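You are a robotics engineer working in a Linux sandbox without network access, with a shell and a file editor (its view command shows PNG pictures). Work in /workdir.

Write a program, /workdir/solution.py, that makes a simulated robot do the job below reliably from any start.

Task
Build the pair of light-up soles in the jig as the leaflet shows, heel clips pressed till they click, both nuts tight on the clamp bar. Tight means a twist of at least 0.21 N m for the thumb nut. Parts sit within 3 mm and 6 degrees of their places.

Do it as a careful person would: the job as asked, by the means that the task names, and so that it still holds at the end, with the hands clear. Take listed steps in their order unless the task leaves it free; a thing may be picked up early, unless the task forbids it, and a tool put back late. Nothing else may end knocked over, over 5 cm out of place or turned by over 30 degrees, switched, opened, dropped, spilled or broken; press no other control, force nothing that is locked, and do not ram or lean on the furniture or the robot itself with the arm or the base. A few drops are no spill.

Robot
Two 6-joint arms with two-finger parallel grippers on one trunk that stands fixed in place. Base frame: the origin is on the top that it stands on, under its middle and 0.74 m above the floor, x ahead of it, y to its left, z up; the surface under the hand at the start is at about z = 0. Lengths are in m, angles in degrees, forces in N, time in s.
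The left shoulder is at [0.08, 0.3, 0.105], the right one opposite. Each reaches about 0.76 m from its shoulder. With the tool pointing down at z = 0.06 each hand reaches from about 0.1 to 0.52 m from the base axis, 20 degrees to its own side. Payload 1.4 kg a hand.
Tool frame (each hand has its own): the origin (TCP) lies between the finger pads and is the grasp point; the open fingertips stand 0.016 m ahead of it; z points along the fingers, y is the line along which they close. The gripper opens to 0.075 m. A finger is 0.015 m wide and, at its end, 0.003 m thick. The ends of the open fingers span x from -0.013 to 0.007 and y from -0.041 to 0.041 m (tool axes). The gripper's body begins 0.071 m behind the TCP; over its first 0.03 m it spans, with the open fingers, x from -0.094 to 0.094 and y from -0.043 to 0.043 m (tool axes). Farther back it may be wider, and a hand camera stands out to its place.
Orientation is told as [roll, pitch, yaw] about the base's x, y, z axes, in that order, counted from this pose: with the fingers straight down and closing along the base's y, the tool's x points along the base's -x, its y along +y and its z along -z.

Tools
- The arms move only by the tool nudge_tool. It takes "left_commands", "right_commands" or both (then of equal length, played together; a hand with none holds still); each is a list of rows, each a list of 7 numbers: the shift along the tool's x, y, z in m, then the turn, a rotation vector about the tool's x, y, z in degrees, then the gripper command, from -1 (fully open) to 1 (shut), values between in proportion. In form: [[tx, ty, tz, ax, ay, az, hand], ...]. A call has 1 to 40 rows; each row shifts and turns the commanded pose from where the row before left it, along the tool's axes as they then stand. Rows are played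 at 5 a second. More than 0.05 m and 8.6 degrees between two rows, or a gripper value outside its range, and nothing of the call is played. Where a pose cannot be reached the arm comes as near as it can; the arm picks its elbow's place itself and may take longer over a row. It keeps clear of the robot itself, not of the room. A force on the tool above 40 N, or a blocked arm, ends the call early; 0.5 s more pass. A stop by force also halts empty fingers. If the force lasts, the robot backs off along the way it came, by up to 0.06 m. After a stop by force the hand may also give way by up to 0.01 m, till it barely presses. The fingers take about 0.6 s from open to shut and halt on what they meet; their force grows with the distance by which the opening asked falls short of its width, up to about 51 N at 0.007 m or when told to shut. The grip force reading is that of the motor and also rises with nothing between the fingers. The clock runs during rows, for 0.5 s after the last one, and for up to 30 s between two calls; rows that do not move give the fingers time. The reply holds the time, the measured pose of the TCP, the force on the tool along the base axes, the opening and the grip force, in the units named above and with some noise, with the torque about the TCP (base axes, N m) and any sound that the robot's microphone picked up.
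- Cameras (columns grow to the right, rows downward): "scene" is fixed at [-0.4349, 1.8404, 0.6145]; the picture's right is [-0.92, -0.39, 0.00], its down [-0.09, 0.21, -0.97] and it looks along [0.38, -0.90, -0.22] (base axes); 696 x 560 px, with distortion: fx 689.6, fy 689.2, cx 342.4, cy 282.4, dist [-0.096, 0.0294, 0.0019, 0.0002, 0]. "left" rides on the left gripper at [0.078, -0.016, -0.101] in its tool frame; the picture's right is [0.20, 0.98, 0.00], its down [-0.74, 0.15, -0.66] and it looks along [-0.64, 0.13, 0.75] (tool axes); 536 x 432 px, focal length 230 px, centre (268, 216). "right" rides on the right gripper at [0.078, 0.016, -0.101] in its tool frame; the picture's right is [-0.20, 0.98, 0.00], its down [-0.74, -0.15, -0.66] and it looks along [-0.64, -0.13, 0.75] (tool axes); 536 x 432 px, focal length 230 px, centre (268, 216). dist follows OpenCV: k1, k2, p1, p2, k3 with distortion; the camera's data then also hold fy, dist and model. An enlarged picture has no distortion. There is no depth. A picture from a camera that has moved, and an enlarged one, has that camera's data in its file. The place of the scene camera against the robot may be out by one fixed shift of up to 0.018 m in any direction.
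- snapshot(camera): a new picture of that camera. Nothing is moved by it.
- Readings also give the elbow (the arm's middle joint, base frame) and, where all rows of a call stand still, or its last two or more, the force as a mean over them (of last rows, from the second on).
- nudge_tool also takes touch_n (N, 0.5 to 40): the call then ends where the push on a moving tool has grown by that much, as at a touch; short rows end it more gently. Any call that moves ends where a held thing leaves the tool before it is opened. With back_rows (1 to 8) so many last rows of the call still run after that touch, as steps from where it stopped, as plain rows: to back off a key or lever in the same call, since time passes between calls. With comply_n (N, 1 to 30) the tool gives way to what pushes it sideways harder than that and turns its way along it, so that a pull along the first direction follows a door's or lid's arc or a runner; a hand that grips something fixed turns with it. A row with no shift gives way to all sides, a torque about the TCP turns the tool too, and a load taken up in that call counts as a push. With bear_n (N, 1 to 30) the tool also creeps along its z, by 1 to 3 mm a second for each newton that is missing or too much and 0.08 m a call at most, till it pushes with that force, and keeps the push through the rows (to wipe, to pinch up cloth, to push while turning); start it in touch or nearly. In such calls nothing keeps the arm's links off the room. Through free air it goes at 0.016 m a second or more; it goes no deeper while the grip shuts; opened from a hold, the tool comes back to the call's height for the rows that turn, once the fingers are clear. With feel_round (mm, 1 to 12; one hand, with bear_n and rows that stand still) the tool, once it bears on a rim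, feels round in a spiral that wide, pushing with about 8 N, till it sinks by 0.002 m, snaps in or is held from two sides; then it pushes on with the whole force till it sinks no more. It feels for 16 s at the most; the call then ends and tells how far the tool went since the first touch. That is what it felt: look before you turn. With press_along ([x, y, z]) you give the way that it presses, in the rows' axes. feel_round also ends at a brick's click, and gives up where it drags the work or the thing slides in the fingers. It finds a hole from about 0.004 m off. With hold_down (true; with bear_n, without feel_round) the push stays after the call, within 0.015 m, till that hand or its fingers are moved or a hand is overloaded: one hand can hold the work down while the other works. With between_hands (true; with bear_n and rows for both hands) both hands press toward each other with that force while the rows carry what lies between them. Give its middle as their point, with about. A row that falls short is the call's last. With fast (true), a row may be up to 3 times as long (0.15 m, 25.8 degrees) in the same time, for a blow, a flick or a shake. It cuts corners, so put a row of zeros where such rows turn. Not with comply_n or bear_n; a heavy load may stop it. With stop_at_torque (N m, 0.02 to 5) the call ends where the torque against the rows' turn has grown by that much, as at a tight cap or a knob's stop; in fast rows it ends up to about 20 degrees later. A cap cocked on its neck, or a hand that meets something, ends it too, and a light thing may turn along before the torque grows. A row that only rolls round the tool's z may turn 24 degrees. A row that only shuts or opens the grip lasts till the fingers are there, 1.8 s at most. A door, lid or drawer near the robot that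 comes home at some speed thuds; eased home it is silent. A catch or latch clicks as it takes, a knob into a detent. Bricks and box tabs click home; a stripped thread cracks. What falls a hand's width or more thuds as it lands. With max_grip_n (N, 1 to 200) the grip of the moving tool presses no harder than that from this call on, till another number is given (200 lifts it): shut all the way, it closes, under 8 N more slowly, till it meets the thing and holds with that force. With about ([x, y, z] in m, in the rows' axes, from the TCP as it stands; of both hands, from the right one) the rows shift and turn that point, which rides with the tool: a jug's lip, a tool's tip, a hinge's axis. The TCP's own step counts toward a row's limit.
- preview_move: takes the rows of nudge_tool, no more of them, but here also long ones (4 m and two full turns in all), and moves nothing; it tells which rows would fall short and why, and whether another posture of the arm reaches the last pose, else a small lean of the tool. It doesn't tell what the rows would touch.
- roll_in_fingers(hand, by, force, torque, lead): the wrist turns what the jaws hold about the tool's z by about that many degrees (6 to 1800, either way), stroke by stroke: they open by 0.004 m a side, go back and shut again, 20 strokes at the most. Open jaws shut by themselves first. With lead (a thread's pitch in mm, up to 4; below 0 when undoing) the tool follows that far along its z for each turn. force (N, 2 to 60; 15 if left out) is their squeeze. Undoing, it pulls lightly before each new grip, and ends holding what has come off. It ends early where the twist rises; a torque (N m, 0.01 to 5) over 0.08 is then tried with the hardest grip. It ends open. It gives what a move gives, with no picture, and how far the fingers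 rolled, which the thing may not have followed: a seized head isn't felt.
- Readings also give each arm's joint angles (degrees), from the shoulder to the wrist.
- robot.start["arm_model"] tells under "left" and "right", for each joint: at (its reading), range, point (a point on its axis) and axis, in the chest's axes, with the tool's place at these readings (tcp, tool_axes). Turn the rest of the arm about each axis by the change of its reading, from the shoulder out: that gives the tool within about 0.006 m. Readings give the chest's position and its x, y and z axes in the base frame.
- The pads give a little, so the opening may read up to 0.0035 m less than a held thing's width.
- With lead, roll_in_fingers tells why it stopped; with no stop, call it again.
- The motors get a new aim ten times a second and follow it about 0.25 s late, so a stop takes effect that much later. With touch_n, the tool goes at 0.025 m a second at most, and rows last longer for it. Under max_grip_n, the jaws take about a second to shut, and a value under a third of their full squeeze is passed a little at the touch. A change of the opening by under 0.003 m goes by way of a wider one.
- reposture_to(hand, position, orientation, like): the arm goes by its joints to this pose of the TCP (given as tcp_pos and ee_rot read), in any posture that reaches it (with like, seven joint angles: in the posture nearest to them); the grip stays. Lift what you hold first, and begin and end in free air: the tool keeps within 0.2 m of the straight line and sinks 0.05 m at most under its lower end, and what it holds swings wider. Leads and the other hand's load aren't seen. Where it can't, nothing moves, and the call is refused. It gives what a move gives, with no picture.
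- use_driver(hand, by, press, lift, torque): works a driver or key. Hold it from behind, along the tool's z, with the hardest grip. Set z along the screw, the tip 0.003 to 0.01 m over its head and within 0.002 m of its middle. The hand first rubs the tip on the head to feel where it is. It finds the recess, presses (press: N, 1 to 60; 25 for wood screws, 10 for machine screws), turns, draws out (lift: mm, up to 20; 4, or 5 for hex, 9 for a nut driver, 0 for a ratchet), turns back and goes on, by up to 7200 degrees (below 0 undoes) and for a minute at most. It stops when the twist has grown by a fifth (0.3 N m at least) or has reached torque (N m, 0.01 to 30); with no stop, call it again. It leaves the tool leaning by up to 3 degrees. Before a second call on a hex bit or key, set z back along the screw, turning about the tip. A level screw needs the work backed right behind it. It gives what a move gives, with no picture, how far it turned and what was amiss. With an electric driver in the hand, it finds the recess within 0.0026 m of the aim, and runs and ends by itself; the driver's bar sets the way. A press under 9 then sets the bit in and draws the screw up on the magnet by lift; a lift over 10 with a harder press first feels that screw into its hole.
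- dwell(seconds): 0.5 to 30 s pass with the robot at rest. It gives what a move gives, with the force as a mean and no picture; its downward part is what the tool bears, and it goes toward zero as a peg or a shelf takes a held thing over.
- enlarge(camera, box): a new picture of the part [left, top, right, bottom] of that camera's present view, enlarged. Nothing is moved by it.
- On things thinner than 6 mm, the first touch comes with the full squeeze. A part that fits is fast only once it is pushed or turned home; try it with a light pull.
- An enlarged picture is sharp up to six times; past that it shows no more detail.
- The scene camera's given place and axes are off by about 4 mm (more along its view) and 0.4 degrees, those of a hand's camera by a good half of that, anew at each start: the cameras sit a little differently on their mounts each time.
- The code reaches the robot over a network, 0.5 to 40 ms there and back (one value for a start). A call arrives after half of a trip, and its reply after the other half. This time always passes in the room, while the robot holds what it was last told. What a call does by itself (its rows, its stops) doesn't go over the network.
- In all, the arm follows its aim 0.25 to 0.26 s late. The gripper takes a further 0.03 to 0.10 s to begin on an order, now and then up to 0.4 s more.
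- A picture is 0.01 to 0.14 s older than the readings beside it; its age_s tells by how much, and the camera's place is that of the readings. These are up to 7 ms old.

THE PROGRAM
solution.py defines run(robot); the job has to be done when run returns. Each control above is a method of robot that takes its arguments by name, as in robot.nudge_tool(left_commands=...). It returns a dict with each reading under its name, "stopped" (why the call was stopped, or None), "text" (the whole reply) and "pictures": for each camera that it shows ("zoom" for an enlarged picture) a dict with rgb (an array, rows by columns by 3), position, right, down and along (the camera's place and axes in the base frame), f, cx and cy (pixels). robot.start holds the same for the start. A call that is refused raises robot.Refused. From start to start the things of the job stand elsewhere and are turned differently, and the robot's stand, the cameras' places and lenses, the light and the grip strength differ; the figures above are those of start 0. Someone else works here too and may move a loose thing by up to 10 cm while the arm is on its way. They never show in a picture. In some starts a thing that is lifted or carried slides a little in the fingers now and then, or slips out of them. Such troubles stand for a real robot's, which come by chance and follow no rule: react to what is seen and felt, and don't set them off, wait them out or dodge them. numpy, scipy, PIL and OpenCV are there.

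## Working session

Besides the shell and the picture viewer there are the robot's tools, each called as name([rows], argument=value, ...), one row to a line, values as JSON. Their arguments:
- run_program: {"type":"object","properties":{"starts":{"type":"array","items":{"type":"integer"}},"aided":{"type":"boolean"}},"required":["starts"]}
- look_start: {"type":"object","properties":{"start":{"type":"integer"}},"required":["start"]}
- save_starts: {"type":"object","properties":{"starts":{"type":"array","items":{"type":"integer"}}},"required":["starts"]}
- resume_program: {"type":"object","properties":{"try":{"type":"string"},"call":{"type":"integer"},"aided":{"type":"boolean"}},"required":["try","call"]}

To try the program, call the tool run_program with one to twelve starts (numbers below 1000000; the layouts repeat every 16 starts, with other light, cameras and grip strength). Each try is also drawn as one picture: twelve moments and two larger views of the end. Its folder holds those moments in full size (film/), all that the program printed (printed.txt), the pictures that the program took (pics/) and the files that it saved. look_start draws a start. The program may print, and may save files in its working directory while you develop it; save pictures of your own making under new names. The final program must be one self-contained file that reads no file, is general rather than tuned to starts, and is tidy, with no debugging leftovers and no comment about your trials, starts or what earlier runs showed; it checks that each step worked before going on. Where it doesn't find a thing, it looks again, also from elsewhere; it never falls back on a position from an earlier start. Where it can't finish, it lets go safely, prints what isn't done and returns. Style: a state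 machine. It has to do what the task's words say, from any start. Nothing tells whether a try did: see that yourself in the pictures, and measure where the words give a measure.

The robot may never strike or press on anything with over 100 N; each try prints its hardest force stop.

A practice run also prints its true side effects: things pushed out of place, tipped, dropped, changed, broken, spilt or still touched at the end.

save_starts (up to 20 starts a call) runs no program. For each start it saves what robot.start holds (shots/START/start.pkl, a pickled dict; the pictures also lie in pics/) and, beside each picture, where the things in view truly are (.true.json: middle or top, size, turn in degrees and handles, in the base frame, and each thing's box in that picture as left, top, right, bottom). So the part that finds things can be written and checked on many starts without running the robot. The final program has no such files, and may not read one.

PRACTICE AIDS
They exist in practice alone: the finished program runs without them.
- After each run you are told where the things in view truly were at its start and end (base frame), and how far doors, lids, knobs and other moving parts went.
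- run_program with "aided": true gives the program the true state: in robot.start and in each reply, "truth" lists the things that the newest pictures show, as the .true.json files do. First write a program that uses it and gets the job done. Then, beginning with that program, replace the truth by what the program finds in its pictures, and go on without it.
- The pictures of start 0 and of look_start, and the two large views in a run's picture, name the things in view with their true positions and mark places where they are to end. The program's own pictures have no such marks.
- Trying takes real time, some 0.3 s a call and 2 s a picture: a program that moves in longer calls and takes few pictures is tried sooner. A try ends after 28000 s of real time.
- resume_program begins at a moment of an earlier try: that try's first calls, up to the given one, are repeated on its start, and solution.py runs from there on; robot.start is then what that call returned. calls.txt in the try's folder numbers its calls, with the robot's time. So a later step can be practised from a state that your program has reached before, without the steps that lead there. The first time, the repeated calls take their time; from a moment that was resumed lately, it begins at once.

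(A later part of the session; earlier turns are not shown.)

run_program(starts=[33,34,35,36,37,38,39,40])

```text
start 33: the program ran to its end; ended at 147 s after 94 calls; force stops 0; side effects: none; picture: runs/022_start33/film.png
truly, at the start (base frame, m): lilac outsole middle [0.255, 0.046, 0.006], turned -86.0 degrees; white midsole middle [0.266, 0.561, 0.012], turned -86.0 degrees; light module middle [0.504, 0.498, 0.006], turned 60.0 degrees; arch shank middle [0.405, 0.551, 0.006], turned -102.0 degrees; gel pad middle [0.494, 0.755, 0.006], turned 21.0 degrees; pink insole middle [0.333, 0.658, 0.02], turned -87.0 degrees; lilac outsole middle [0.255, 0.454, 0.006], turned -93.0 degrees; white midsole middle [0.211, -0.061, 0.012], turned -99.0 degrees; light module middle [0.381, 0.077, 0.006], turned -158.0 degrees; arch shank middle [0.401, 0.005, 0.006], turned -85.0 degrees; gel pad middle [0.42, 0.135, 0.006], turned -165.0 degrees; clamp bar middle [0.479, 0.09, 0.006], turned 92.0 degrees; heel clip middle [0.547, 0.659, 0.01], turned -70.0 degrees; thumb nut middle [0.426, 0.412, 0.008], turned -33.0 degrees; heel clip middle [0.346, -0.25, 0.01], turned 1.0 degrees; insole rest middle [0.333, 0.657, 0.009], turned -87.0 degrees
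truly, at the end (base frame, m): lilac outsole middle [0.255, 0.046, 0.006], turned -86.0 degrees; white midsole middle [0.266, 0.561, 0.012], turned -86.0 degrees; light module middle [0.504, 0.498, 0.006], turned 60.0 degrees; arch shank middle [0.405, 0.551, 0.006], turned -102.0 degrees; gel pad middle [0.494, 0.755, 0.006], turned 21.0 degrees; pink insole middle [0.333, 0.658, 0.02], turned -87.0 degrees; lilac outsole middle [0.255, 0.454, 0.006], turned -93.0 degrees; white midsole middle [0.211, -0.061, 0.012], turned -99.0 degrees; light module middle [0.381, 0.077, 0.006], turned -158.0 degrees; arch shank middle [0.401, 0.005, 0.006], turned -85.0 degrees; gel pad middle [0.42, 0.135, 0.006], turned -165.0 degrees; pink insole middle [0.191, -0.189, 0.02], turned -70.0 degrees; clamp bar middle [0.479, 0.09, 0.006], turned 92.0 degrees; heel clip middle [0.547, 0.659, 0.01], turned -70.0 degrees; thumb nut middle [0.426, 0.412, 0.008], turned -33.0 degrees; heel clip middle [0.346, -0.25, 0.01], turned 1.0 degrees

start 34: the program ran to its end; ended at 145 s after 94 calls; force stops 0; side effects: none; picture: runs/022_start34/film.png
truly, at the start (base frame, m): lilac outsole middle [0.255, 0.046, 0.006], turned -86.0 degrees; white midsole middle [0.236, 0.552, 0.012], turned -88.0 degrees; light module middle [0.488, 0.491, 0.006], turned 179.0 degrees; arch shank middle [0.47, 0.405, 0.006], turned -60.0 degrees; gel pad middle [0.344, 0.657, 0.006], turned 131.0 degrees; pink insole middle [0.181, 0.69, 0.02], turned -88.0 degrees; lilac outsole middle [0.264, 0.461, 0.006], turned -89.0 degrees; white midsole middle [0.246, -0.055, 0.012], turned -87.0 degrees; light module middle [0.453, 0.0, 0.006], turned -117.0 degrees; arch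 shank middle [0.375, -0.039, 0.006], turned -103.0 degrees; gel pad middle [0.493, -0.069, 0.006], turned 123.0 degrees; pink insole middle [0.197, -0.16, 0.02], turned -81.0 degrees; clamp bar middle [0.448, 0.226, 0.006], turned -87.0 degrees; heel clip middle [0.339, 0.762, 0.01], turned 12.0 degrees; thumb nut middle [0.55, 0.526, 0.008], turned -130.0 degrees; heel clip middle [0.381, -0.209, 0.01], turned 79.0 degrees
truly, at the end (base frame, m): lilac outsole middle [0.255, 0.046, 0.006], turned -86.0 degrees; white midsole middle [0.236, 0.552, 0.012], turned -88.0 degrees; light module middle [0.488, 0.491, 0.006], turned 179.0 degrees; arch shank middle [0.47, 0.405, 0.006], turned -60.0 degrees; gel pad middle [0.344, 0.657, 0.006], turned 131.0 degrees; pink insole middle [0.181, 0.69, 0.02], turned -88.0 degrees; lilac outsole middle [0.264, 0.461, 0.006], turned -89.0 degrees; white midsole middle [0.246, -0.055, 0.012], turned -87.0 degrees; light module middle [0.453, 0.0, 0.006], turned -117.0 degrees; arch shank middle [0.375, -0.039, 0.006], turned -103.0 degrees; gel pad middle [0.493, -0.069, 0.006], turned 123.0 degrees; pink insole middle [0.197, -0.16, 0.02], turned -81.0 degrees; clamp bar middle [0.448, 0.226, 0.006], turned -87.0 degrees; heel clip middle [0.339, 0.762, 0.01], turned 12.0 degrees; thumb nut middle [0.55, 0.526, 0.008], turned -130.0 degrees; heel clip middle [0.381, -0.209, 0.01], turned 79.0 degrees

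start 35: the program ran to its end; ended at 138 s after 94 calls; force stops 0; side effects: none; picture: runs/022_start35/film.png
truly, at the start (base frame, m): lilac outsole middle [0.255, -0.354, 0.006], turned -86.0 degrees; white midsole middle [0.191, 0.156, 0.012], turned -97.0 degrees; light module middle [0.458, 0.151, 0.006], turned -146.0 degrees; arch shank middle [0.337, 0.134, 0.006], turned -74.0 degrees; gel pad middle [0.569, 0.188, 0.006], turned 30.0 degrees; pink insole middle [0.225, 0.3, 0.02], turned -122.0 degrees; lilac outsole middle [0.231, 0.055, 0.006], turned -93.0 degrees; white midsole middle [0.222, -0.456, 0.012], turned -86.0 degrees; light module middle [0.454, -0.388, 0.006], turned 79.0 degrees; arch shank middle [0.355, -0.428, 0.006], turned -76.0 degrees; gel pad middle [0.45, -0.622, 0.006], turned 121.0 degrees; pink insole middle [0.206, -0.579, 0.02], turned -75.0 degrees; clamp bar middle [0.45, -0.196, 0.006], turned -103.0 degrees; heel clip middle [0.377, 0.223, 0.01], turned 6.0 degrees; thumb nut middle [0.422, 0.345, 0.008], turned 110.0 degrees; heel clip middle [0.353, -0.613, 0.01], turned -101.0 degrees
truly, at the end (base frame, m): lilac outsole middle [0.255, -0.354, 0.006], turned -86.0 degrees; white midsole middle [0.191, 0.156, 0.012], turned -97.0 degrees; light module middle [0.458, 0.151, 0.006], turned -146.0 degrees; arch shank middle [0.337, 0.134, 0.006], turned -74.0 degrees; gel pad middle [0.569, 0.188, 0.006], turned 30.0 degrees; pink insole middle [0.225, 0.3, 0.02], turned -122.0 degrees; lilac outsole middle [0.231, 0.055, 0.006], turned -93.0 degrees; white midsole middle [0.222, -0.456, 0.012], turned -86.0 degrees; light module middle [0.454, -0.388, 0.006], turned 79.0 degrees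; arch shank middle [0.355, -0.428, 0.006], turned -76.0 degrees; gel pad middle [0.45, -0.622, 0.006], turned 121.0 degrees; pink insole middle [0.206, -0.579, 0.02], turned -75.0 degrees; clamp bar middle [0.45, -0.196, 0.006], turned -103.0 degrees; heel clip middle [0.377, 0.223, 0.01], turned 6.0 degrees; heel clip middle [0.353, -0.613, 0.01], turned -101.0 degrees; thumb nut middle [0.414, -0.47, 0.008], turned 59.0 degrees

start 36: the program ran to its end; ended at 139 s after 94 calls; force stops 0; side effects: none; picture: runs/022_start36/film.png
truly, at the start (base frame, m): lilac outsole middle [0.255, -0.354, 0.006], turned -86.0 degrees; white midsole middle [0.245, 0.157, 0.012], turned -93.0 degrees; light module middle [0.449, 0.162, 0.006], turned -165.0 degrees; arch shank middle [0.429, 0.112, 0.006], turned -89.0 degrees; gel pad middle [0.441, 0.044, 0.006], turned 60.0 degrees; pink insole middle [0.213, 0.27, 0.02], turned -84.0 degrees; lilac outsole middle [0.255, 0.054, 0.006], turned -93.0 degrees; white midsole middle [0.262, -0.458, 0.012], turned -84.0 degrees; light module middle [0.491, -0.431, 0.006], turned -22.0 degrees; arch shank middle [0.428, -0.344, 0.006], turned -88.0 degrees; gel pad middle [0.412, -0.659, 0.006], turned 107.0 degrees; pink insole middle [0.278, -0.56, 0.02], turned -86.0 degrees; clamp bar middle [0.45, -0.161, 0.006], turned -87.0 degrees; heel clip middle [0.506, 0.319, 0.01], turned 121.0 degrees; thumb nut middle [0.521, 0.238, 0.008], turned -100.0 degrees; heel clip middle [0.476, -0.558, 0.01], turned -63.0 degrees
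truly, at the end (base frame, m): lilac outsole middle [0.255, -0.354, 0.006], turned -86.0 degrees; white midsole middle [0.245, 0.157, 0.012], turned -93.0 degrees; arch shank middle [0.429, 0.112, 0.006], turned -89.0 degrees; gel pad middle [0.441, 0.044, 0.006], turned 60.0 degrees; pink insole middle [0.213, 0.27, 0.02], turned -84.0 degrees; lilac outsole middle [0.255, 0.054, 0.006], turned -93.0 degrees; white midsole middle [0.262, -0.458, 0.012], turned -84.0 degrees; light module middle [0.491, -0.431, 0.006], turned -22.0 degrees; arch shank middle [0.428, -0.344, 0.006], turned -88.0 degrees; gel pad middle [0.412, -0.659, 0.006], turned 107.0 degrees; pink insole middle [0.278, -0.56, 0.02], turned -86.0 degrees; clamp bar middle [0.45, -0.161, 0.006], turned -87.0 degrees; thumb nut middle [0.521, 0.238, 0.008], turned -100.0 degrees; heel clip middle [0.476, -0.558, 0.01], turned -63.0 degrees; thumb nut middle [0.388, -0.459, 0.008], turned -155.0 degrees; insole rest middle [0.278, -0.56, 0.009], turned -86.0 degrees

start 37: the program ran to its end; ended at 141 s after 94 calls; force stops 0; side effects: none; picture: runs/022_start37/film.png
truly, at the start (base frame, m): lilac outsole middle [0.255, 0.046, 0.006], turned -86.0 degrees; white midsole middle [0.244, 0.561, 0.012], turned -92.0 degrees; light module middle [0.58, 0.493, 0.006], turned 19.0 degrees; arch shank middle [0.345, 0.478, 0.006], turned -81.0 degrees; gel pad middle [0.473, 0.492, 0.006], turned -4.0 degrees; pink insole middle [0.134, 0.681, 0.02], turned -65.0 degrees; lilac outsole middle [0.215, 0.463, 0.006], turned -90.0 degrees; white midsole middle [0.268, -0.06, 0.012], turned -91.0 degrees; light module middle [0.46, -0.105, 0.006], turned -164.0 degrees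; arch shank middle [0.415, 0.002, 0.006], turned -109.0 degrees; gel pad middle [0.298, -0.189, 0.006], turned 92.0 degrees; pink insole middle [0.169, -0.182, 0.02], turned -73.0 degrees; clamp bar middle [0.428, 0.303, 0.006], turned -82.0 degrees; heel clip middle [0.536, 0.661, 0.01], turned -98.0 degrees; thumb nut middle [0.399, 0.65, 0.008], turned -80.0 degrees; heel clip middle [0.382, -0.158, 0.01], turned -161.0 degrees
truly, at the end (base frame, m): lilac outsole middle [0.255, 0.046, 0.006], turned -86.0 degrees; white midsole middle [0.244, 0.561, 0.012], turned -92.0 degrees; light module middle [0.58, 0.493, 0.006], turned 19.0 degrees; arch shank middle [0.345, 0.478, 0.006], turned -81.0 degrees; gel pad middle [0.473, 0.492, 0.006], turned -4.0 degrees; pink insole middle [0.134, 0.681, 0.02], turned -65.0 degrees; lilac outsole middle [0.215, 0.463, 0.006], turned -90.0 degrees; white midsole middle [0.268, -0.06, 0.012], turned -91.0 degrees; light module middle [0.46, -0.105, 0.006], turned -164.0 degrees; arch shank middle [0.415, 0.002, 0.006], turned -109.0 degrees; gel pad middle [0.298, -0.189, 0.006], turned 92.0 degrees; pink insole middle [0.169, -0.182, 0.02], turned -73.0 degrees; clamp bar middle [0.428, 0.303, 0.006], turned -82.0 degrees; heel clip middle [0.536, 0.661, 0.01], turned -98.0 degrees; thumb nut middle [0.399, 0.65, 0.008], turned -80.0 degrees; heel clip middle [0.382, -0.158, 0.01], turned -161.0 degrees

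start 38: the program ran to its end; ended at 139 s after 94 calls; force stops 0; side effects: none; picture: runs/022_start38/film.png
truly, at the start (base frame, m): lilac outsole middle [0.215, 0.045, 0.006], turned -90.0 degrees; white midsole middle [0.24, 0.543, 0.012], turned 86.0 degrees; light module middle [0.565, 0.498, 0.006], turned 148.0 degrees; arch shank middle [0.368, 0.502, 0.006], turned -54.0 degrees; gel pad middle [0.231, 0.77, 0.006], turned 17.0 degrees; pink insole middle [0.267, 0.658, 0.02], turned -89.0 degrees; lilac outsole middle [0.15, 0.433, 0.006], turned 81.0 degrees; white midsole middle [0.17, -0.046, 0.012], turned -91.0 degrees; light module middle [0.447, -0.067, 0.006], turned 89.0 degrees; arch shank middle [0.368, 0.028, 0.006], turned -64.0 degrees; gel pad middle [0.373, -0.234, 0.006], turned 9.0 degrees; pink insole middle [0.248, -0.201, 0.02], turned -87.0 degrees; clamp bar middle [0.438, 0.269, 0.006], turned -89.0 degrees; heel clip middle [0.506, 0.672, 0.01], turned -73.0 degrees; thumb nut middle [0.441, 0.455, 0.008], turned 45.0 degrees; heel clip middle [0.46, -0.2, 0.01], turned -152.0 degrees
truly, at the end (base frame, m): lilac outsole middle [0.215, 0.045, 0.006], turned -90.0 degrees; white midsole middle [0.24, 0.543, 0.012], turned 86.0 degrees; light module middle [0.565, 0.498, 0.006], turned 148.0 degrees; arch shank middle [0.368, 0.502, 0.006], turned -54.0 degrees; gel pad middle [0.231, 0.77, 0.006], turned 17.0 degrees; pink insole middle [0.267, 0.658, 0.02], turned -89.0 degrees; lilac outsole middle [0.15, 0.433, 0.006], turned 81.0 degrees; white midsole middle [0.17, -0.046, 0.012], turned -91.0 degrees; light module middle [0.447, -0.067, 0.006], turned 89.0 degrees; arch shank middle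 [0.368, 0.028, 0.006], turned -64.0 degrees; gel pad middle [0.373, -0.234, 0.006], turned 9.0 degrees; pink insole middle [0.248, -0.201, 0.02], turned -87.0 degrees; clamp bar middle [0.438, 0.269, 0.006], turned -89.0 degrees; heel clip middle [0.506, 0.672, 0.01], turned -73.0 degrees; thumb nut middle [0.441, 0.455, 0.008], turned 45.0 degrees; heel clip middle [0.46, -0.2, 0.01], turned -152.0 degrees

start 39: the program ran to its end; ended at 144 s after 94 calls; force stops 0; side effects: none; picture: runs/022_start39/film.png
truly, at the start (base frame, m): lilac outsole middle [0.254, -0.354, 0.006], turned -86.0 degrees; white midsole middle [0.245, 0.164, 0.012], turned -89.0 degrees; light module middle [0.421, 0.001, 0.006], turned 5.0 degrees; arch shank middle [0.471, 0.07, 0.006], turned -98.0 degrees; gel pad middle [0.441, 0.228, 0.006], turned -169.0 degrees; pink insole middle [0.255, 0.256, 0.02], turned -90.0 degrees; lilac outsole middle [0.255, 0.054, 0.006], turned -93.0 degrees; white midsole middle [0.277, -0.46, 0.012], turned -89.0 degrees; light module middle [0.368, -0.587, 0.006], turned 51.0 degrees; arch shank middle [0.403, -0.354, 0.006], turned -105.0 degrees; gel pad middle [0.404, -0.484, 0.006], turned -91.0 degrees; pink insole middle [0.196, -0.588, 0.02], turned -61.0 degrees; clamp bar middle [0.428, -0.18, 0.006], turned -88.0 degrees; heel clip middle [0.454, 0.381, 0.01], turned -109.0 degrees; thumb nut middle [0.579, 0.109, 0.008], turned -65.0 degrees; heel clip middle [0.477, -0.555, 0.01], turned 83.0 degrees
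truly, at the end (base frame, m): lilac outsole middle [0.254, -0.354, 0.006], turned -86.0 degrees; white midsole middle [0.245, 0.164, 0.012], turned -89.0 degrees; light module middle [0.421, 0.001, 0.006], turned 5.0 degrees; arch shank middle [0.471, 0.07, 0.006], turned -98.0 degrees; gel pad middle [0.441, 0.228, 0.006], turned -169.0 degrees; pink insole middle [0.255, 0.256, 0.02], turned -90.0 degrees; lilac outsole middle [0.255, 0.054, 0.006], turned -93.0 degrees; white midsole middle [0.277, -0.46, 0.012], turned -89.0 degrees; light module middle [0.368, -0.587, 0.006], turned 51.0 degrees; arch shank middle [0.403, -0.354, 0.006], turned -105.0 degrees; gel pad middle [0.404, -0.484, 0.006], turned -91.0 degrees; pink insole middle [0.196, -0.588, 0.02], turned -61.0 degrees; clamp bar middle [0.428, -0.18, 0.006], turned -88.0 degrees; heel clip middle [0.454, 0.381, 0.01], turned -109.0 degrees; heel clip middle [0.477, -0.555, 0.01], turned 83.0 degrees; thumb nut middle [0.456, -0.43, 0.008], turned 90.0 degrees

start 40: the program ran to its end; ended at 139 s after 94 calls; force stops 0; side effects: none; picture: runs/022_start40/film.png
truly, at the start (base frame, m): lilac outsole middle [0.243, -0.351, 0.006], turned 97.0 degrees; white midsole middle [0.203, 0.151, 0.012], turned -89.0 degrees; light module middle [0.478, 0.132, 0.006], turned 179.0 degrees; arch shank middle [0.404, 0.088, 0.006], turned -68.0 degrees; gel pad middle [0.447, -0.044, 0.006], turned -126.0 degrees; pink insole middle [0.299, 0.293, 0.02], turned -119.0 degrees; lilac outsole middle [0.246, 0.052, 0.006], turned -91.0 degrees; white midsole middle [0.232, -0.463, 0.012], turned -89.0 degrees; light module middle [0.506, -0.462, 0.006], turned 23.0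 degrees; arch shank middle [0.389, -0.42, 0.006], turned -88.0 degrees; gel pad middle [0.374, -0.615, 0.006], turned 80.0 degrees; pink insole middle [0.169, -0.572, 0.02], turned -84.0 degrees; clamp bar middle [0.456, -0.228, 0.006], turned -95.0 degrees; heel clip middle [0.41, 0.173, 0.01], turned -105.0 degrees; thumb nut middle [0.558, 0.215, 0.008], turned 93.0 degrees; heel clip middle [0.382, -0.501, 0.01], turned -13.0 degrees
truly, at the end (base frame, m): lilac outsole middle [0.243, -0.351, 0.006], turned 97.0 degrees; white midsole middle [0.203, 0.151, 0.012], turned -89.0 degrees; arch shank middle [0.404, 0.088, 0.006], turned -68.0 degrees; gel pad middle [0.447, -0.044, 0.006], turned -126.0 degrees; pink insole middle [0.299, 0.293, 0.02], turned -119.0 degrees; lilac outsole middle [0.246, 0.052, 0.006], turned -91.0 degrees; white midsole middle [0.232, -0.463, 0.012], turned -89.0 degrees; light module middle [0.506, -0.462, 0.006], turned 23.0 degrees; arch shank middle [0.389, -0.42, 0.006], turned -88.0 degrees; gel pad middle [0.374, -0.615, 0.006], turned 80.0 degrees; pink insole middle [0.169, -0.572, 0.02], turned -84.0 degrees; clamp bar middle [0.456, -0.228, 0.006], turned -95.0 degrees; heel clip middle [0.41, 0.173, 0.01], turned -105.0 degrees; heel clip middle [0.382, -0.501, 0.01], turned -13.0 degrees; thumb nut middle [0.375, -0.36, 0.008], turned -98.0 degrees; insole rest middle [0.169, -0.572, 0.009], turned -84.0 degrees
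```

```bash
cd /workdir; for d in runs/022_*; do echo $d $(tail -1 $d/log.txt); done; cat dev/t_plan.py
```

```text
runs/022_start33 left [276.58 250.7 0. 0. 0. -0.14] 18 211 MB 54.758730956
runs/022_start34 left [286. 246.26 0. 0. 0. 0.02] 18 213 MB 50.676460472
runs/022_start35 right [ 266.78 -150.59 0. 0. 0. -0.36] 17 210 MB 59.690184444
runs/022_start36 right [ 285.1 -145.36 0. 0. 0. 0.23] 17 211 MB 49.582651617
runs/022_start37 left [290.79 253.39 0. 0. 0. 0.01] 18 210 MB 46.901892931
runs/022_start38 left [294.04 247.51 0. 0. 0. -0.28] 17 211 MB 45.112180567
runs/022_start39 right [ 279.95 -152.6 0. 0. 0. -0.72] 18 213 MB 59.440220958
runs/022_start40 right [ 281.33 -154.64 0. 0. 0. -0.38] 18 212 MB 53.167622977
from t_cal0 import *
from t_survey import Fake
import json
def seats(name,side,J):
    return J@{'outsole':flat_pose(0,side*SLOT*MM,.012),'midsole':flat_pose(0,side*SLOT*MM,.015),'insole':flat_pose(0,side*SLOT*MM,.035),'heel clip':flat_pose(-.067,side*SLOT*MM,.030),
      'light module':flat_pose(-.055,side*SLOT*MM,.023),'arch shank':flat_pose(-.013,side*SLOT*MM,.023),'gel pad':flat_pose(.04,side*SLOT*MM,.023),'clamp bar':flat_pose(.035,0,.04,np.pi/2),'thumb nut':flat_pose(.035,side*.122,.066)}[name]
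ORDER=['outsole','midsole','light module','gel pad','arch shank','heel clip','insole','clamp bar','thumb nut']
def simulate(bench,hands,main):
    P=Planner(bench,hands,main);out=[]
    for name in ORDER:
        for k,th in enumerate([t for t in bench.things if t.name==name]):
            seat=seats(name,th.side or (1,-1)[k%2],bench.jig.frame);s=name[:3]+':'
            for hop in range(4):
                try: m=P.plan(th,seat)
                except Trouble as e: s+=f' FAIL({e} {th.frame[:2,3]})';break
                lean=tilt_of(m.grasp.frame)/DEG
                s+=m.hand.name[0]+(f'{lean:.0f}' if lean>1 else '')+('' if m.final else f'>({m.goal[0,3]:.2f},{m.goal[1,3]:.2f},{yaw_of(m.goal)/DEG:.0f})')+(f'g{(m.gap-m.grasp.width)*1e3:.0f}' if m.gap-m.grasp.width<.014 else '')
                th.frame=m.goal
                if m.final: break
            out.append(s)
    return ' '.join(out)
if __name__=='__main__':
  ims=[]
  for run in sys.argv[1:]:
    hands,views,truth=pickle.load(open(f'/workdir/tmp/views_{run}.pkl','rb'));t0=time.time()
    for n,h in hands.items():
        h.calibration.anchor=np.eye(4)
        for name in ('heel clip','gel pad','light module','arch shank','thumb nut'): h.T+=find_all(views[n],name)
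    jy=[t for h in hands.values() for t in h.T if t.name=='jig'][0].frame[1,3]
    main,helper=(hands['left'],hands['right']) if jy>0 else (hands['right'],hands['left'])
    join_worlds(helper,helper.T,main.T);print(show(helper.calibration.anchor))
    T=main.T+[t for t in helper.T if not any(u.name==t.name and u.distance(t.frame[:3,3])<.03 for u in main.T)]
    B=Bench(T,views['left']+views['right']);print(len(T),time.time()-t0)
    ims.append(cv2.applyColorMap((B.heights()[::-1,::-1]/.15*255).clip(0,255).astype('u1'),cv2.COLORMAP_JET)[...,::-1].copy())
    print(run,simulate(B,[main,helper],main),time.time()-t0)
  mont(ims,f'/workdir/tmp/{"ab"[len(ims)%2]}.png',2,1)
```

```bash
cd /workdir; ls; wc -l src/*.py dev/*.py; cat solution.py; cat src/a_geom.py
```

```text
dev
pics
runs
shots
solution.py
src
start0
tmp
   114 src/a_geom.py
   404 src/b_vision.py
   155 src/c_models.py
   179 src/d_arm.py
   264 src/e_hand.py
   140 src/f_scene.py
    86 src/g_bench.py
   175 src/h_plan.py
   335 src/i_job.py
    17 dev/an_fric.py
    81 dev/ba.py
    19 dev/ba_jig.py
    15 dev/ba_jig2.py
    14 dev/ba_parts.py
    18 dev/base.py
    51 dev/boot_jig.py
    19 dev/boot_parts.py
    27 dev/colstat.py
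    73 dev/devrun.py
    71 dev/exp.py
    72 dev/explore.py
    34 dev/fing0.py
    54 dev/fing1.py
    14 dev/ins.py
    69 dev/jobrun.py
    52 dev/kin.py
    14 dev/kinfit0.py
    47 dev/kinfit1.py
     5 dev/kinfit2.py
    18 dev/layouts.py
    14 dev/leaf.py
     7 dev/ls_truth.py
    66 dev/models0.py
    17 dev/mont.py
     4 dev/off.py
    17 dev/rect.py
     7 dev/showlog.py
    14 dev/t_arm.py
    38 dev/t_cal0.py
    19 dev/t_cal1.py
    15 dev/t_j.py
    17 dev/t_map.py
    19 dev/t_map2.py
    36 dev/t_plan.py
    17 dev/t_sag.py
    16 dev/t_small.py
    28 dev/t_survey.py
    10 dev/t_x.py
  2997 total
import sys
sys.path.insert(0,'/workdir/dev')
from jobrun import *
def run(robot):
    j=drive(robot,until=lambda j:j.state!='survey')
    import resource
    log(j.main.name,show(j.bench.jig.frame),len(j.bench.things),resource.getrusage(0).ru_maxrss//1000,'MB',time.process_time())
"""Builds a pair of light-up soles in the jig, in the order that the leaflet shows.

The hand cameras do the measuring: the edges of known shapes are fitted to the pictures. That
tells where a loose part lies, how it sits in the fingers and where the hand truly is over the
jig. A state machine takes each part from the bench to its place and checks every step.
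"""
import copy
import functools

import cv2
import numpy as np
from scipy.interpolate import CubicSpline
from scipy.linalg import block_diag
from scipy.spatial.transform import Rotation

MM = 0.001
DEG = np.pi / 180
HANDS = ("left", "right")
UP = np.array([0.0, 0.0, 1.0])
TOOL_DOWN = np.diag([-1.0, 1.0, -1.0])


# ------------------------------------------------------------------------------------ geometry

def turn(vector):
    return cv2.Rodrigues(np.array(vector, float))[0]


def turn_vector(matrix):
    return Rotation.from_matrix(matrix[:3, :3]).as_rotvec()


def pose(rotation=None, position=(0, 0, 0)):
    result = np.eye(4)
    if rotation is not None:
        result[:3, :3] = rotation
    result[:3, 3] = position
    return result


def flat_pose(x, y, z=0.0, yaw=0.0):
    return pose(turn([0, 0, yaw]), (x, y, z))


def inverse(frame):
    return pose(frame[:3, :3].T, -frame[:3, :3].T @ frame[:3, 3])


def apply(frame, points):
    return np.asarray(points) @ frame[:3, :3].T + frame[:3, 3]


def shifted(frame, offset):
    return pose(frame[:3, :3], frame[:3, 3] + offset)


def yaw_of(frame):
    return np.arctan2(frame[1, 0], frame[0, 0])


def tilt_of(frame):
    return np.arccos(np.clip(abs(frame[2, 2]), 0, 1))


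def wrap(angle, period=2 * np.pi):
    return (angle + period / 2) % period - period / 2


def unit(vectors):
    return vectors / np.maximum(np.linalg.norm(vectors, axis=-1, keepdims=True), 1e-12)


def nearest_rotation(matrix):
    left, _, right = np.linalg.svd(np.asarray(matrix, float))
    return left @ right


def difference(start, end):
    """Shift and turn, along the common axes, that lead from one pose to another."""
    return np.r_[end[:3, 3] - start[:3, 3], turn_vector(end[:3, :3] @ start[:3, :3].T)]


def moved(frame, step):
    return pose(turn(step[3:]) @ frame[:3, :3], frame[:3, 3] + step[:3])


def smooth_loop(points, count):
    points = np.vstack([points, points[:1]]).astype(float)
    length = np.r_[0, np.cumsum(np.linalg.norm(np.diff(points, axis=0), axis=1))]
    return CubicSpline(length, points, bc_type="periodic")(np.arange(count) * length[-1] / count)


def inset(loop, distance):
    """Moves an anticlockwise loop inward."""
    along = unit(np.roll(loop, -1, 0) - np.roll(loop, 1, 0))
    return loop + np.c_[-along[:, 1], along[:, 0]] * np.reshape(distance, (-1, 1))


def rounded_box(length, width, radius, centre=(0, 0), steps=6):
    corners = []
    for quarter, (sx, sy) in enumerate([(1, 1), (-1, 1), (-1, -1), (1, -1)]):
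        angle = (quarter + np.linspace(0, 1, steps + 1)) * np.pi / 2
        middle = [sx * (length / 2 - radius), sy * (width / 2 - radius)]
        corners.append(middle + radius * np.c_[np.cos(angle), np.sin(angle)])
    return np.vstack(corners) + centre


def circle(diameter, centre=(0, 0), steps=24):
    angle = np.arange(steps) * 2 * np.pi / steps
    return diameter / 2 * np.c_[np.cos(angle), np.sin(angle)] + centre


def mirrored(loop, sign):
    return loop if sign > 0 else (loop * [1, -1])[::-1]
```

```bash
cd /workdir; cat src/b_vision.py
```

```text
# -------------------------------------------------------------------------------------- shapes

TOP, FOOT, LIGHT_PAINT, DARK_PAINT, SHINY = range(5)
COLOURS = ("bench", "slate", "lilac", "white", "green", "black", "orange", "blue", "pink", "red",
           "gold", "brass", "steel")


class Solid:
    """Height maps of the top and the underside of a body, for testing lines of sight."""
    CELL = 0.5

    def __init__(self, layers):
        points = np.vstack([loop for loop, _, _ in layers])
        self.low = np.r_[points.min(0) - 1, min(layer[1] for layer in layers)]
        self.high = np.r_[points.max(0) + 1, max(layer[2] for layer in layers)]
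        size = np.ceil((self.high - self.low)[:2] / self.CELL).astype(int) + 1
        self.bottom = np.full(size[::-1], 1.0, np.float32)
        self.top = np.zeros(size[::-1], np.float32)
        for loop, bottom, top in layers:
            corners = [np.round((loop - self.low[:2]) / self.CELL * 16).astype(np.int32)]
            cv2.fillPoly(self.bottom, corners, float(bottom), shift=4)
            cv2.fillPoly(self.top, corners, float(top), shift=4)
        empty = cv2.dilate((self.top <= self.bottom).astype(np.uint8), np.ones((3, 3))) > 0
        self.top = cv2.erode(self.top, np.ones((3, 3)))
        self.top[empty] = -1

    def contains(self, points):
        cell = np.round((points[..., :2] - self.low[:2]) / self.CELL).astype(int)
        col = np.clip(cell[..., 0], 0, self.top.shape[1] - 1)
        row = np.clip(cell[..., 1], 0, self.top.shape[0] - 1)
        return (points[..., 2] > self.bottom[row, col]) & (points[..., 2] < self.top[row, col])

    def hides(self, points, eye):
        ray = eye - points
        ray[np.abs(ray) < 1e-6] = 1e-6
        first, second = (self.low - points) / ray, (self.high - points) / ray
        enter = np.maximum(np.minimum(first, second).max(1), 0.5 / np.linalg.norm(ray, axis=1))
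        leave = np.minimum(np.maximum(first, second).min(1), 1)
        hit = enter < leave
        along = enter[hit, None] + (leave - enter)[hit, None] * np.linspace(0.01, 0.99, 28)
        hit[hit] = self.contains(points[hit, None] + along[..., None] * ray[hit, None]).any(1)
        return hit


class Shape:
    """A body as a camera sees it: points along its edges. It is described in millimetres.

    Each row of `edges` holds a point, the tangent, the direction into the face of known colour,
    the kind of edge, the colour and the length of edge that the point stands for.
    """

    def __init__(self, colour, outline, height, spacing=2.0):
        self.colour, self.outline, self.spacing = colour, outline, spacing
        self.height, self.radius = height * MM, np.linalg.norm(outline, axis=1).max() * MM
        self.edges = np.zeros((0, 12))
        self.walls, self.solids, self.layers = [], [], []
        self.roughness = 0.2 * MM

    def edge(self, loop, z, kind=TOP, colour=None, closed=True):
        """Adds a level edge; its face lies to the left of the way in which it runs."""
        ends = np.vstack([loop, loop[:1]]) if closed else np.asarray(loop)
        length = np.r_[0, np.cumsum(np.linalg.norm(np.diff(ends, axis=0), axis=1))]
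        count = max(3, int(round(length[-1] / self.spacing)))
        at = (np.arange(count) + 0.5) * length[-1] / count

        def point(offset):
            return np.c_[np.interp(at + offset, length, ends[:, 0]),
                         np.interp(at + offset, length, ends[:, 1])]

        tangent = np.c_[unit(point(0.3) - point(-0.3)), np.zeros(count)]
        inward = np.tile(UP, (count, 1)) if kind == FOOT else np.cross(UP, tangent)
        tags = [kind, COLOURS.index(colour or self.colour), length[-1] / count]
        rows = np.c_[point(0), np.full(count, z), tangent, inward, np.tile(tags, (count, 1))]
        self.edges = np.vstack([self.edges, rows])

    def line(self, start, end, inward):
        """Adds a straight edge in any direction."""
        count = max(2, int(np.linalg.norm(end - start) / self.spacing))
        tags = [*unit(end - start), *inward, TOP, COLOURS.index(self.colour), self.spacing]
        self.edges = np.vstack([self.edges, [[*(start + share * (end - start)), *tags]
                                             for share in np.linspace(0.15, 0.8, count)]])

    def wall(self, loop, bottom, top, colour=None, closed=True):
        """Adds an upright wall, whose outline depends on where it is seen from."""
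        self.walls.append((loop, bottom, top, COLOURS.index(colour or self.colour), closed))

    def block(self, loop, bottom, top):
        self.edge(loop, top)
        self.edge(loop, bottom, FOOT)
        self.wall(loop, bottom, top)

    def solid(self, *layers):
        """Adds matter from layers (loop, underside, top), later ones drawn over earlier ones."""
        self.layers += layers
        self.solids.append(Solid(layers))

    def edges_seen_from(self, eye):
        edges = self.edges
        outward = np.cross(edges[:, 3:6], UP)
        facing = np.sum(outward * unit(eye - edges[:, :3]), 1)
        rows = [edges[np.where(edges[:, 9] == FOOT, facing > 0.12, eye[2] > edges[:, 2])]]
        for loop, bottom, top, colour, closed in self.walls:
            along = unit(np.roll(loop, -1, 0) - loop)
            front = np.sum(np.c_[along[:, 1], -along[:, 0]] * (eye[:2] - loop), 1) > 0
            for i in np.flatnonzero(front != np.roll(front, 1)):
                before = along[i - 1]
                convex = before[0] * along[i, 1] - before[1] * along[i, 0] > 0
                if convex and (closed or 0 < i < len(loop) - 1):
                    inward = along[i] if front[i] else -before
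                    inward = unit(inward + 0.5 * np.array([-along[i, 1], along[i, 0]]))
                    count = max(2, int((top - bottom) / self.spacing))
                    heights = bottom + (top - bottom) * np.linspace(0.15, 0.85, count)
                    rows.append([[*loop[i], z, *UP, *inward, 0, FOOT, colour, self.spacing]
                                 for z in heights])
        return np.vstack(rows)


# -------------------------------------------------------------------------------------- vision

BENCH_CHROMA = np.array([-0.38, 0.08])


def ramp(values, low, high):
    return np.clip((values - low) / (high - low), 0, 1)


def chroma(rgb):
    logs = np.log(np.maximum(rgb, 0) + 6.0)
    return logs[..., 0] - logs[..., 1], logs[..., 2] - logs[..., 1]


def bench_colour(rgb):
    """The colour of the bench top in a picture; None if too little of it shows."""
    pixels = cv2.blur(rgb, (3, 3))[::3, ::3].reshape(-1, 3).astype(np.float32)
    tints = np.stack(chroma(pixels), 1)
    centre = BENCH_CHROMA
    for radius in (0.16, 0.12, 0.09, 0.07):
        near = np.linalg.norm(tints - centre, axis=1) < radius
        if near.sum() < 400:
            return None
        centre = np.median(tints[near], 0)
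    return np.median(pixels[near], 0)


def likeness(colour, rgb, bench):
    """How much pixels look like the named colour (0 to 1), given the colour of the bench."""
    cast = (np.array(chroma(bench)) - BENCH_CHROMA).tolist()
    red, blue = chroma(rgb)
    red, blue = red - cast[0], blue - cast[1]
    light = rgb[..., 1] / float(bench[1])
    grey = (ramp(red, -0.27, -0.19) * ramp(red, 0.16, 0.08)
            * ramp(blue, 0.30, 0.22) * ramp(blue, -0.25, -0.12))
    if colour == "bench":
        return (ramp(red, -0.2, -0.28) * ramp(red, -0.75, -0.6)
                * ramp(blue, -0.12, -0.03) * ramp(blue, 0.3, 0.2))
    if colour == "slate":
        return grey * ramp(light, 1.3, 1.0)
    if colour == "white":
        return grey * ramp(light, 0.45, 0.8)
    if colour == "black":
        return ramp(light, 0.7, 0.5) * np.maximum(grey, ramp(light, 0.3, 0.2))
    if colour == "steel":
        return ramp(red, -0.3, -0.2) * ramp(red, 0.35, 0.2) * ramp(blue, -0.4, -0.2)
    if colour == "lilac":
        return ramp(blue, 0.16, 0.3) * ramp(red, -0.25, -0.1)
    if colour == "green":
        return ramp(blue, -0.08, -0.2) * ramp(red, -0.3, -0.45)
    if colour == "blue":
        return ramp(blue, 0.2, 0.32) * ramp(red, -0.25, -0.42)
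    if colour == "pink":
        return (ramp(red, 0.04, 0.13) * ramp(red, 0.75, 0.6)
                * ramp(blue, -0.08, 0.02) * ramp(blue - red, 0.2, 0.1))
    if colour == "red":
        return ramp(red, 0.4, 0.6) * ramp(blue, -0.45, -0.3)
    if colour == "orange":
        return ramp(blue, -0.3, -0.5) * ramp(red, 0.33, 0.43)
    brass = ramp(blue, -0.25, -0.5)
    return brass if colour == "brass" else brass * ramp(red, 0.48, 0.38) * ramp(red, -0.45, -0.3)


class Picture:
    """A camera's picture; `free` marks the pixels that the gripper does not cover."""

    def __init__(self, shot, bench):
        self.rgb = shot["rgb"]
        self.focal = shot["f"]
        self.centre = np.array([shot["cx"], shot["cy"]]) - 0.5
        self.size = np.array(self.rgb.shape[1::-1])
        self.bench = bench
        self.free = np.ones(self.rgb.shape[:2], np.uint8)

    def mask(self, colour):
        smooth = cv2.GaussianBlur(self.rgb.astype(np.float32), (0, 0), 0.6)
        return likeness(colour, smooth, self.bench) > 0.5

    def bare(self):
        return self.mask("bench")

    def project(self, points):
        return self.focal * points[..., :2] / np.maximum(points[..., 2:], 1e-3) + self.centre

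    def rays(self, pixels):
        flat = (np.asarray(pixels, float) - self.centre) / self.focal
        return np.concatenate([flat, np.ones_like(flat[..., :1])], -1)

    def shows(self, pixels, margin=2):
        inside = ((pixels > margin) & (pixels < self.size - 1 - margin)).all(-1)
        cell = np.clip(pixels.round(), 0, self.size - 1).astype(int)
        return inside & (self.free[cell[..., 1], cell[..., 0]] > 0)

    def sample(self, pixels):
        return cv2.remap(self.rgb.astype(np.float32), pixels.astype(np.float32), None,
                         cv2.INTER_LINEAR, borderMode=cv2.BORDER_REPLICATE)

    def cover(self, points, margin):
        hull = cv2.convexHull(self.project(points).round().clip(-9000, 9000).astype(np.int32))
        cv2.fillConvexPoly(self.free, hull, 0)
        cv2.polylines(self.free, [hull], True, 0, max(1, int(2 * margin * self.focal)))

    def match_edges(self, edges, reach):
        """Looks across each edge for the step in colour that belongs to it.

        Gives the pixel that was found, the direction of the search and the strength of the find.
        """
        pixel = self.project(edges[:, :3])
        along = unit(self.project(edges[:, :3] + 1e-4 * edges[:, 3:6]) - pixel)
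        across = np.c_[along[:, 1], -along[:, 0]]
        inward = self.project(edges[:, :3] + 1e-4 * edges[:, 6:9]) - pixel
        across *= -np.sign(np.sum(across * inward, 1) + 1e-12)[:, None]
        limit = np.clip(reach * self.focal / edges[:, 2], 1.6, 28)
        span = int(np.ceil(limit.max())) + 3
        offsets = np.arange(-span, span + 0.1, 0.5)
        line = pixel[:, None] + offsets[None, :, None] * across[:, None]
        rgb = sum(self.sample(line + side * along[:, None]) for side in (-1.2, 0, 1.2)) / 3
        inner, outer = rgb[:, :-6], rgb[:, 6:]
        slope = rgb[:, 4:-2] - rgb[:, 2:-4]
        steep = np.linalg.norm(slope, axis=2)
        darker = ramp((inner - outer).sum(2) / (inner.sum(2) + 30), 0.0, 0.05)
        score = np.zeros_like(steep)
        for colour in np.unique(edges[:, 10]).astype(int):
            rows = edges[:, 10] == colour
            like = likeness(COLOURS[colour], rgb[rows], self.bench)
            top = (edges[rows, 9] == TOP)[:, None]
            score[rows] = like[:, :-6] * (1 - like[:, 6:] * (1 - darker[rows] * top))
        light, dark = edges[:, 9] == LIGHT_PAINT, edges[:, 9] == DARK_PAINT
        score[light] = darker[light]
        score[dark] = ramp((outer - inner).sum(2) / (outer.sum(2) + 30), 0.0, 0.05)[dark]
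        score[edges[:, 9] == SHINY] = 1
        score *= steep / (steep + 12)
        peak = (steep >= np.roll(steep, 1, 1)) & (steep > np.roll(steep, -1, 1))
        offsets = offsets[3:-3]
        score *= peak & (np.abs(offsets) <= limit[:, None])
        score[:, [0, -1]] = 0
        best = np.argmax(score * np.exp(-0.7 * (offsets / limit[:, None]) ** 2), 1)
        best = best.clip(1, len(offsets) - 2)
        rows = np.arange(len(edges))
        before, at, after = (steep[rows, best + k] for k in (-1, 0, 1))
        fine = np.clip(0.25 * (before - after) / np.minimum(before - 2 * at + after, -1e-6),
                       -0.25, 0.25)
        found = pixel + (offsets[best] + fine)[:, None] * across
        return found, across, score[rows, best] * self.shows(found)


def visible_edges(bodies, others):
    """The edge points of bodies (shape, pose in the camera) that nothing hides, in the camera."""
    rows = []
    for shape, frame in bodies:
        edges = shape.edges_seen_from(inverse(frame)[:3, 3] / MM)
        edges[:, :3] = apply(frame, edges[:, :3] * MM)
        edges[:, 3:6] = edges[:, 3:6] @ frame[:3, :3].T
        edges[:, 6:9] = edges[:, 6:9] @ frame[:3, :3].T
        rows.append(edges)
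    edges = np.vstack(rows)
    edges = edges[(edges[:, 2] > 0.02) & (np.abs(edges[:, :2]).max(1) < 1.3 * edges[:, 2])]
    for shape, frame in list(bodies) + list(others):
        back = inverse(frame)
        for solid in shape.solids:
            edges = edges[~solid.hides(apply(back, edges[:, :3]) / MM, back[:3, 3] / MM)]
    return edges


class Fit:
    """The outcome of `fit_edges`.

    `frame` is where the pivot is seen from the camera; `step` is its shift and turn, in its own
    frame, and `spread` their covariance. `seen` is the length of
    edge in view (mm) and `support` the part of it that was found where it belongs.
    """

    def __init__(self, pivot, step, spread, seen, support):
        self.frame = pivot @ moved(np.eye(4), step)
        self.step, self.spread, self.seen, self.support = step, spread, seen, support


def fit_edges(pictures, bodies, pivot, doubt, reach, others=(), start=None):
    """Moves bodies, as one, till their edges lie on those in pictures taken from one place.

    `doubt` holds the six standard deviations of their pose in the frame `pivot`, `reach` is how
    far off their edges may be at first, and `others` are bodies that may hide them.
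    """
    prior = np.diag(1 / np.square(doubt))
    step = np.zeros(6) if start is None else np.array(start, float)
    to_pivot, weight, seen, support = inverse(pivot), prior, 0.0, 0.0
    pictures = sorted(pictures, key=lambda picture: -picture.focal)
    reaches = [reach]
    while reaches[-1] > 1.2 * MM:
        reaches.append(reaches[-1] * 0.62)
    for reach in reaches + [1.0 * MM]:
        change = pivot @ moved(np.eye(4), step) @ to_pivot
        edges = visible_edges([(shape, change @ frame) for shape, frame in bodies], others)
        matches, seen = [], 0.0
        for picture in pictures:
            mine = picture.shows(picture.project(edges[:, :3]), 4)
            if mine.any():
                found, across, strength = picture.match_edges(edges[mine], reach)
                matches.append(np.c_[
                    apply(to_pivot @ inverse(change), edges[mine, :3]), picture.rays(found)[:, :2],
                    across, strength, edges[mine, 11], np.full(mine.sum(), picture.focal)])
            edges = edges[~mine]
        if not matches:
            return Fit(pivot, step, np.linalg.inv(prior), 0.0, 0.0)
        matches = np.vstack(matches)
        local, ray, across = matches[:, :3], matches[:, 3:5], matches[:, 5:7]
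        strength, length, focal = matches[:, 7:].T
        for _ in range(4):
            turned = local @ turn(step[3:]).T
            point = apply(pivot, turned + step[:3])
            flat = point[:, :2] / point[:, 2:]
            miss = np.sum((ray - flat) * across, 1) * point[:, 2]
            normal = np.c_[across, -np.sum(across * flat, 1)] @ pivot[:3, :3]
            slopes = np.c_[normal, np.cross(turned, normal)]
            noise = np.hypot(bodies[0][0].roughness, 0.3 * point[:, 2] / focal)
            scale = np.maximum(1.5 * noise, 0.4 * reach)
            trust = ramp(strength, 0.08, 0.5) / (1 + (miss / scale) ** 2) ** 2
            weights = trust * length / 8 / np.maximum(noise, 0.25 * reach) ** 2
            weight = prior + slopes.T @ (slopes * weights[:, None])
            step = step + np.linalg.solve(weight, slopes.T @ (weights * miss) - prior @ step)
        seen = length.sum()
        support = length[(strength > 0.15) & (np.abs(miss) < 2.5 * noise)].sum() / seen
    return Fit(pivot, step, np.linalg.inv(weight), seen, support)


def blobs(picture, colour, smallest=12):
    """The patches of a colour: for each its pixels and the share of bench around it."""
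    mask = (picture.mask(colour) & picture.free).astype(np.uint8)
    if colour in ("black", "white", "slate"):
        mask = cv2.morphologyEx(mask, cv2.MORPH_OPEN, np.ones((3, 3)))
    count, labels, stats, _ = cv2.connectedComponentsWithStats(
        cv2.morphologyEx(mask, cv2.MORPH_CLOSE, np.ones((3, 3))))
    for label, (left, top, width, height, area) in enumerate(stats[1:], 1):
        if area >= smallest:
            corner = np.maximum([left - 6, top - 6], 0)
            box = np.s_[corner[1]:top + height + 6, corner[0]:left + width + 6]
            pixels = np.argwhere(labels[box] == label)[:, ::-1].astype(np.int32)
            hull = cv2.fillConvexPoly(np.zeros_like(mask[box]), cv2.convexHull(pixels), 1)
            ring = cv2.dilate(hull, np.ones((11, 11))) > cv2.dilate(hull, np.ones((5, 5)))
            ring &= picture.free[box] > 0
            yield pixels + corner, picture.bare[box][ring].mean() if ring.any() else 0.0


def on_plane(picture, camera, pixels, height):
    """Where the lines of sight through pixels meet a level plane."""
    rays = picture.rays(pixels) @ camera[:3, :3].T
    return camera[:3, 3] + rays * ((height - camera[2, 3]) / np.minimum(rays[..., 2:], -1e-3))


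def plan_view(picture, camera, centre, height, cells, cell):
    """A level plane as seen from above: its colours, which cells show, and where they are."""
    steps = (np.arange(2 * cells + 1) - cells) * cell
    grid = np.stack([*np.meshgrid(centre[0] + steps, centre[1] + steps),
                     np.full((len(steps), len(steps)), height)], -1)
    points = apply(inverse(camera), grid)
    pixels = picture.project(points).clip(-9000, 9000)
    return picture.sample(pixels), picture.shows(pixels, 0) & (points[..., 2] > 0.01), grid


def match_outline(picture, camera, shape, centre, base, leeway, yaws):
    """Slides and turns a shape's silhouette over the picture near a point of a level plane.

    Gives for each yaw the best match as (score up to 1, pose).
    """
    cell = np.clip(shape.radius / 30, 1 * MM, 4 * MM)
    top = base + shape.height
    sweep = (camera[:2, 3] - centre[:2]) * shape.height / (camera[2, 3] - base)
    half = int((shape.radius + np.linalg.norm(sweep)) / cell) + 5
    rgb, shown, grid = plan_view(picture, camera, centre, top, half + int(leeway / cell), cell)
    like = (likeness(shape.colour, rgb, picture.bench) * shown).astype(np.float32)
    inside = (like - likeness("bench", rgb, picture.bench) * shown).astype(np.float32)
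    results = []
    for yaw in yaws:
        outline = shape.outline * MM @ turn([0, 0, yaw])[:2, :2].T
        template = np.zeros((2 * half + 1, 2 * half + 1), np.uint8)
        for share in np.linspace(0, 1, 9):
            corners = ((outline + share * sweep) / cell + half) * 16
            cv2.fillPoly(template, [corners.round().astype(np.int32)], 1, shift=4)
        ring = cv2.dilate(template, np.ones((9, 9))) - template
        scores = (cv2.matchTemplate(inside, template.astype(np.float32), cv2.TM_CCORR)
                  - cv2.matchTemplate(like, ring.astype(np.float32), cv2.TM_CCORR))
        _, score, _, (col, row) = cv2.minMaxLoc(scores / template.sum())
        results.append((score, flat_pose(*grid[row + half, col + half, :2], base, yaw)))
    return results
```

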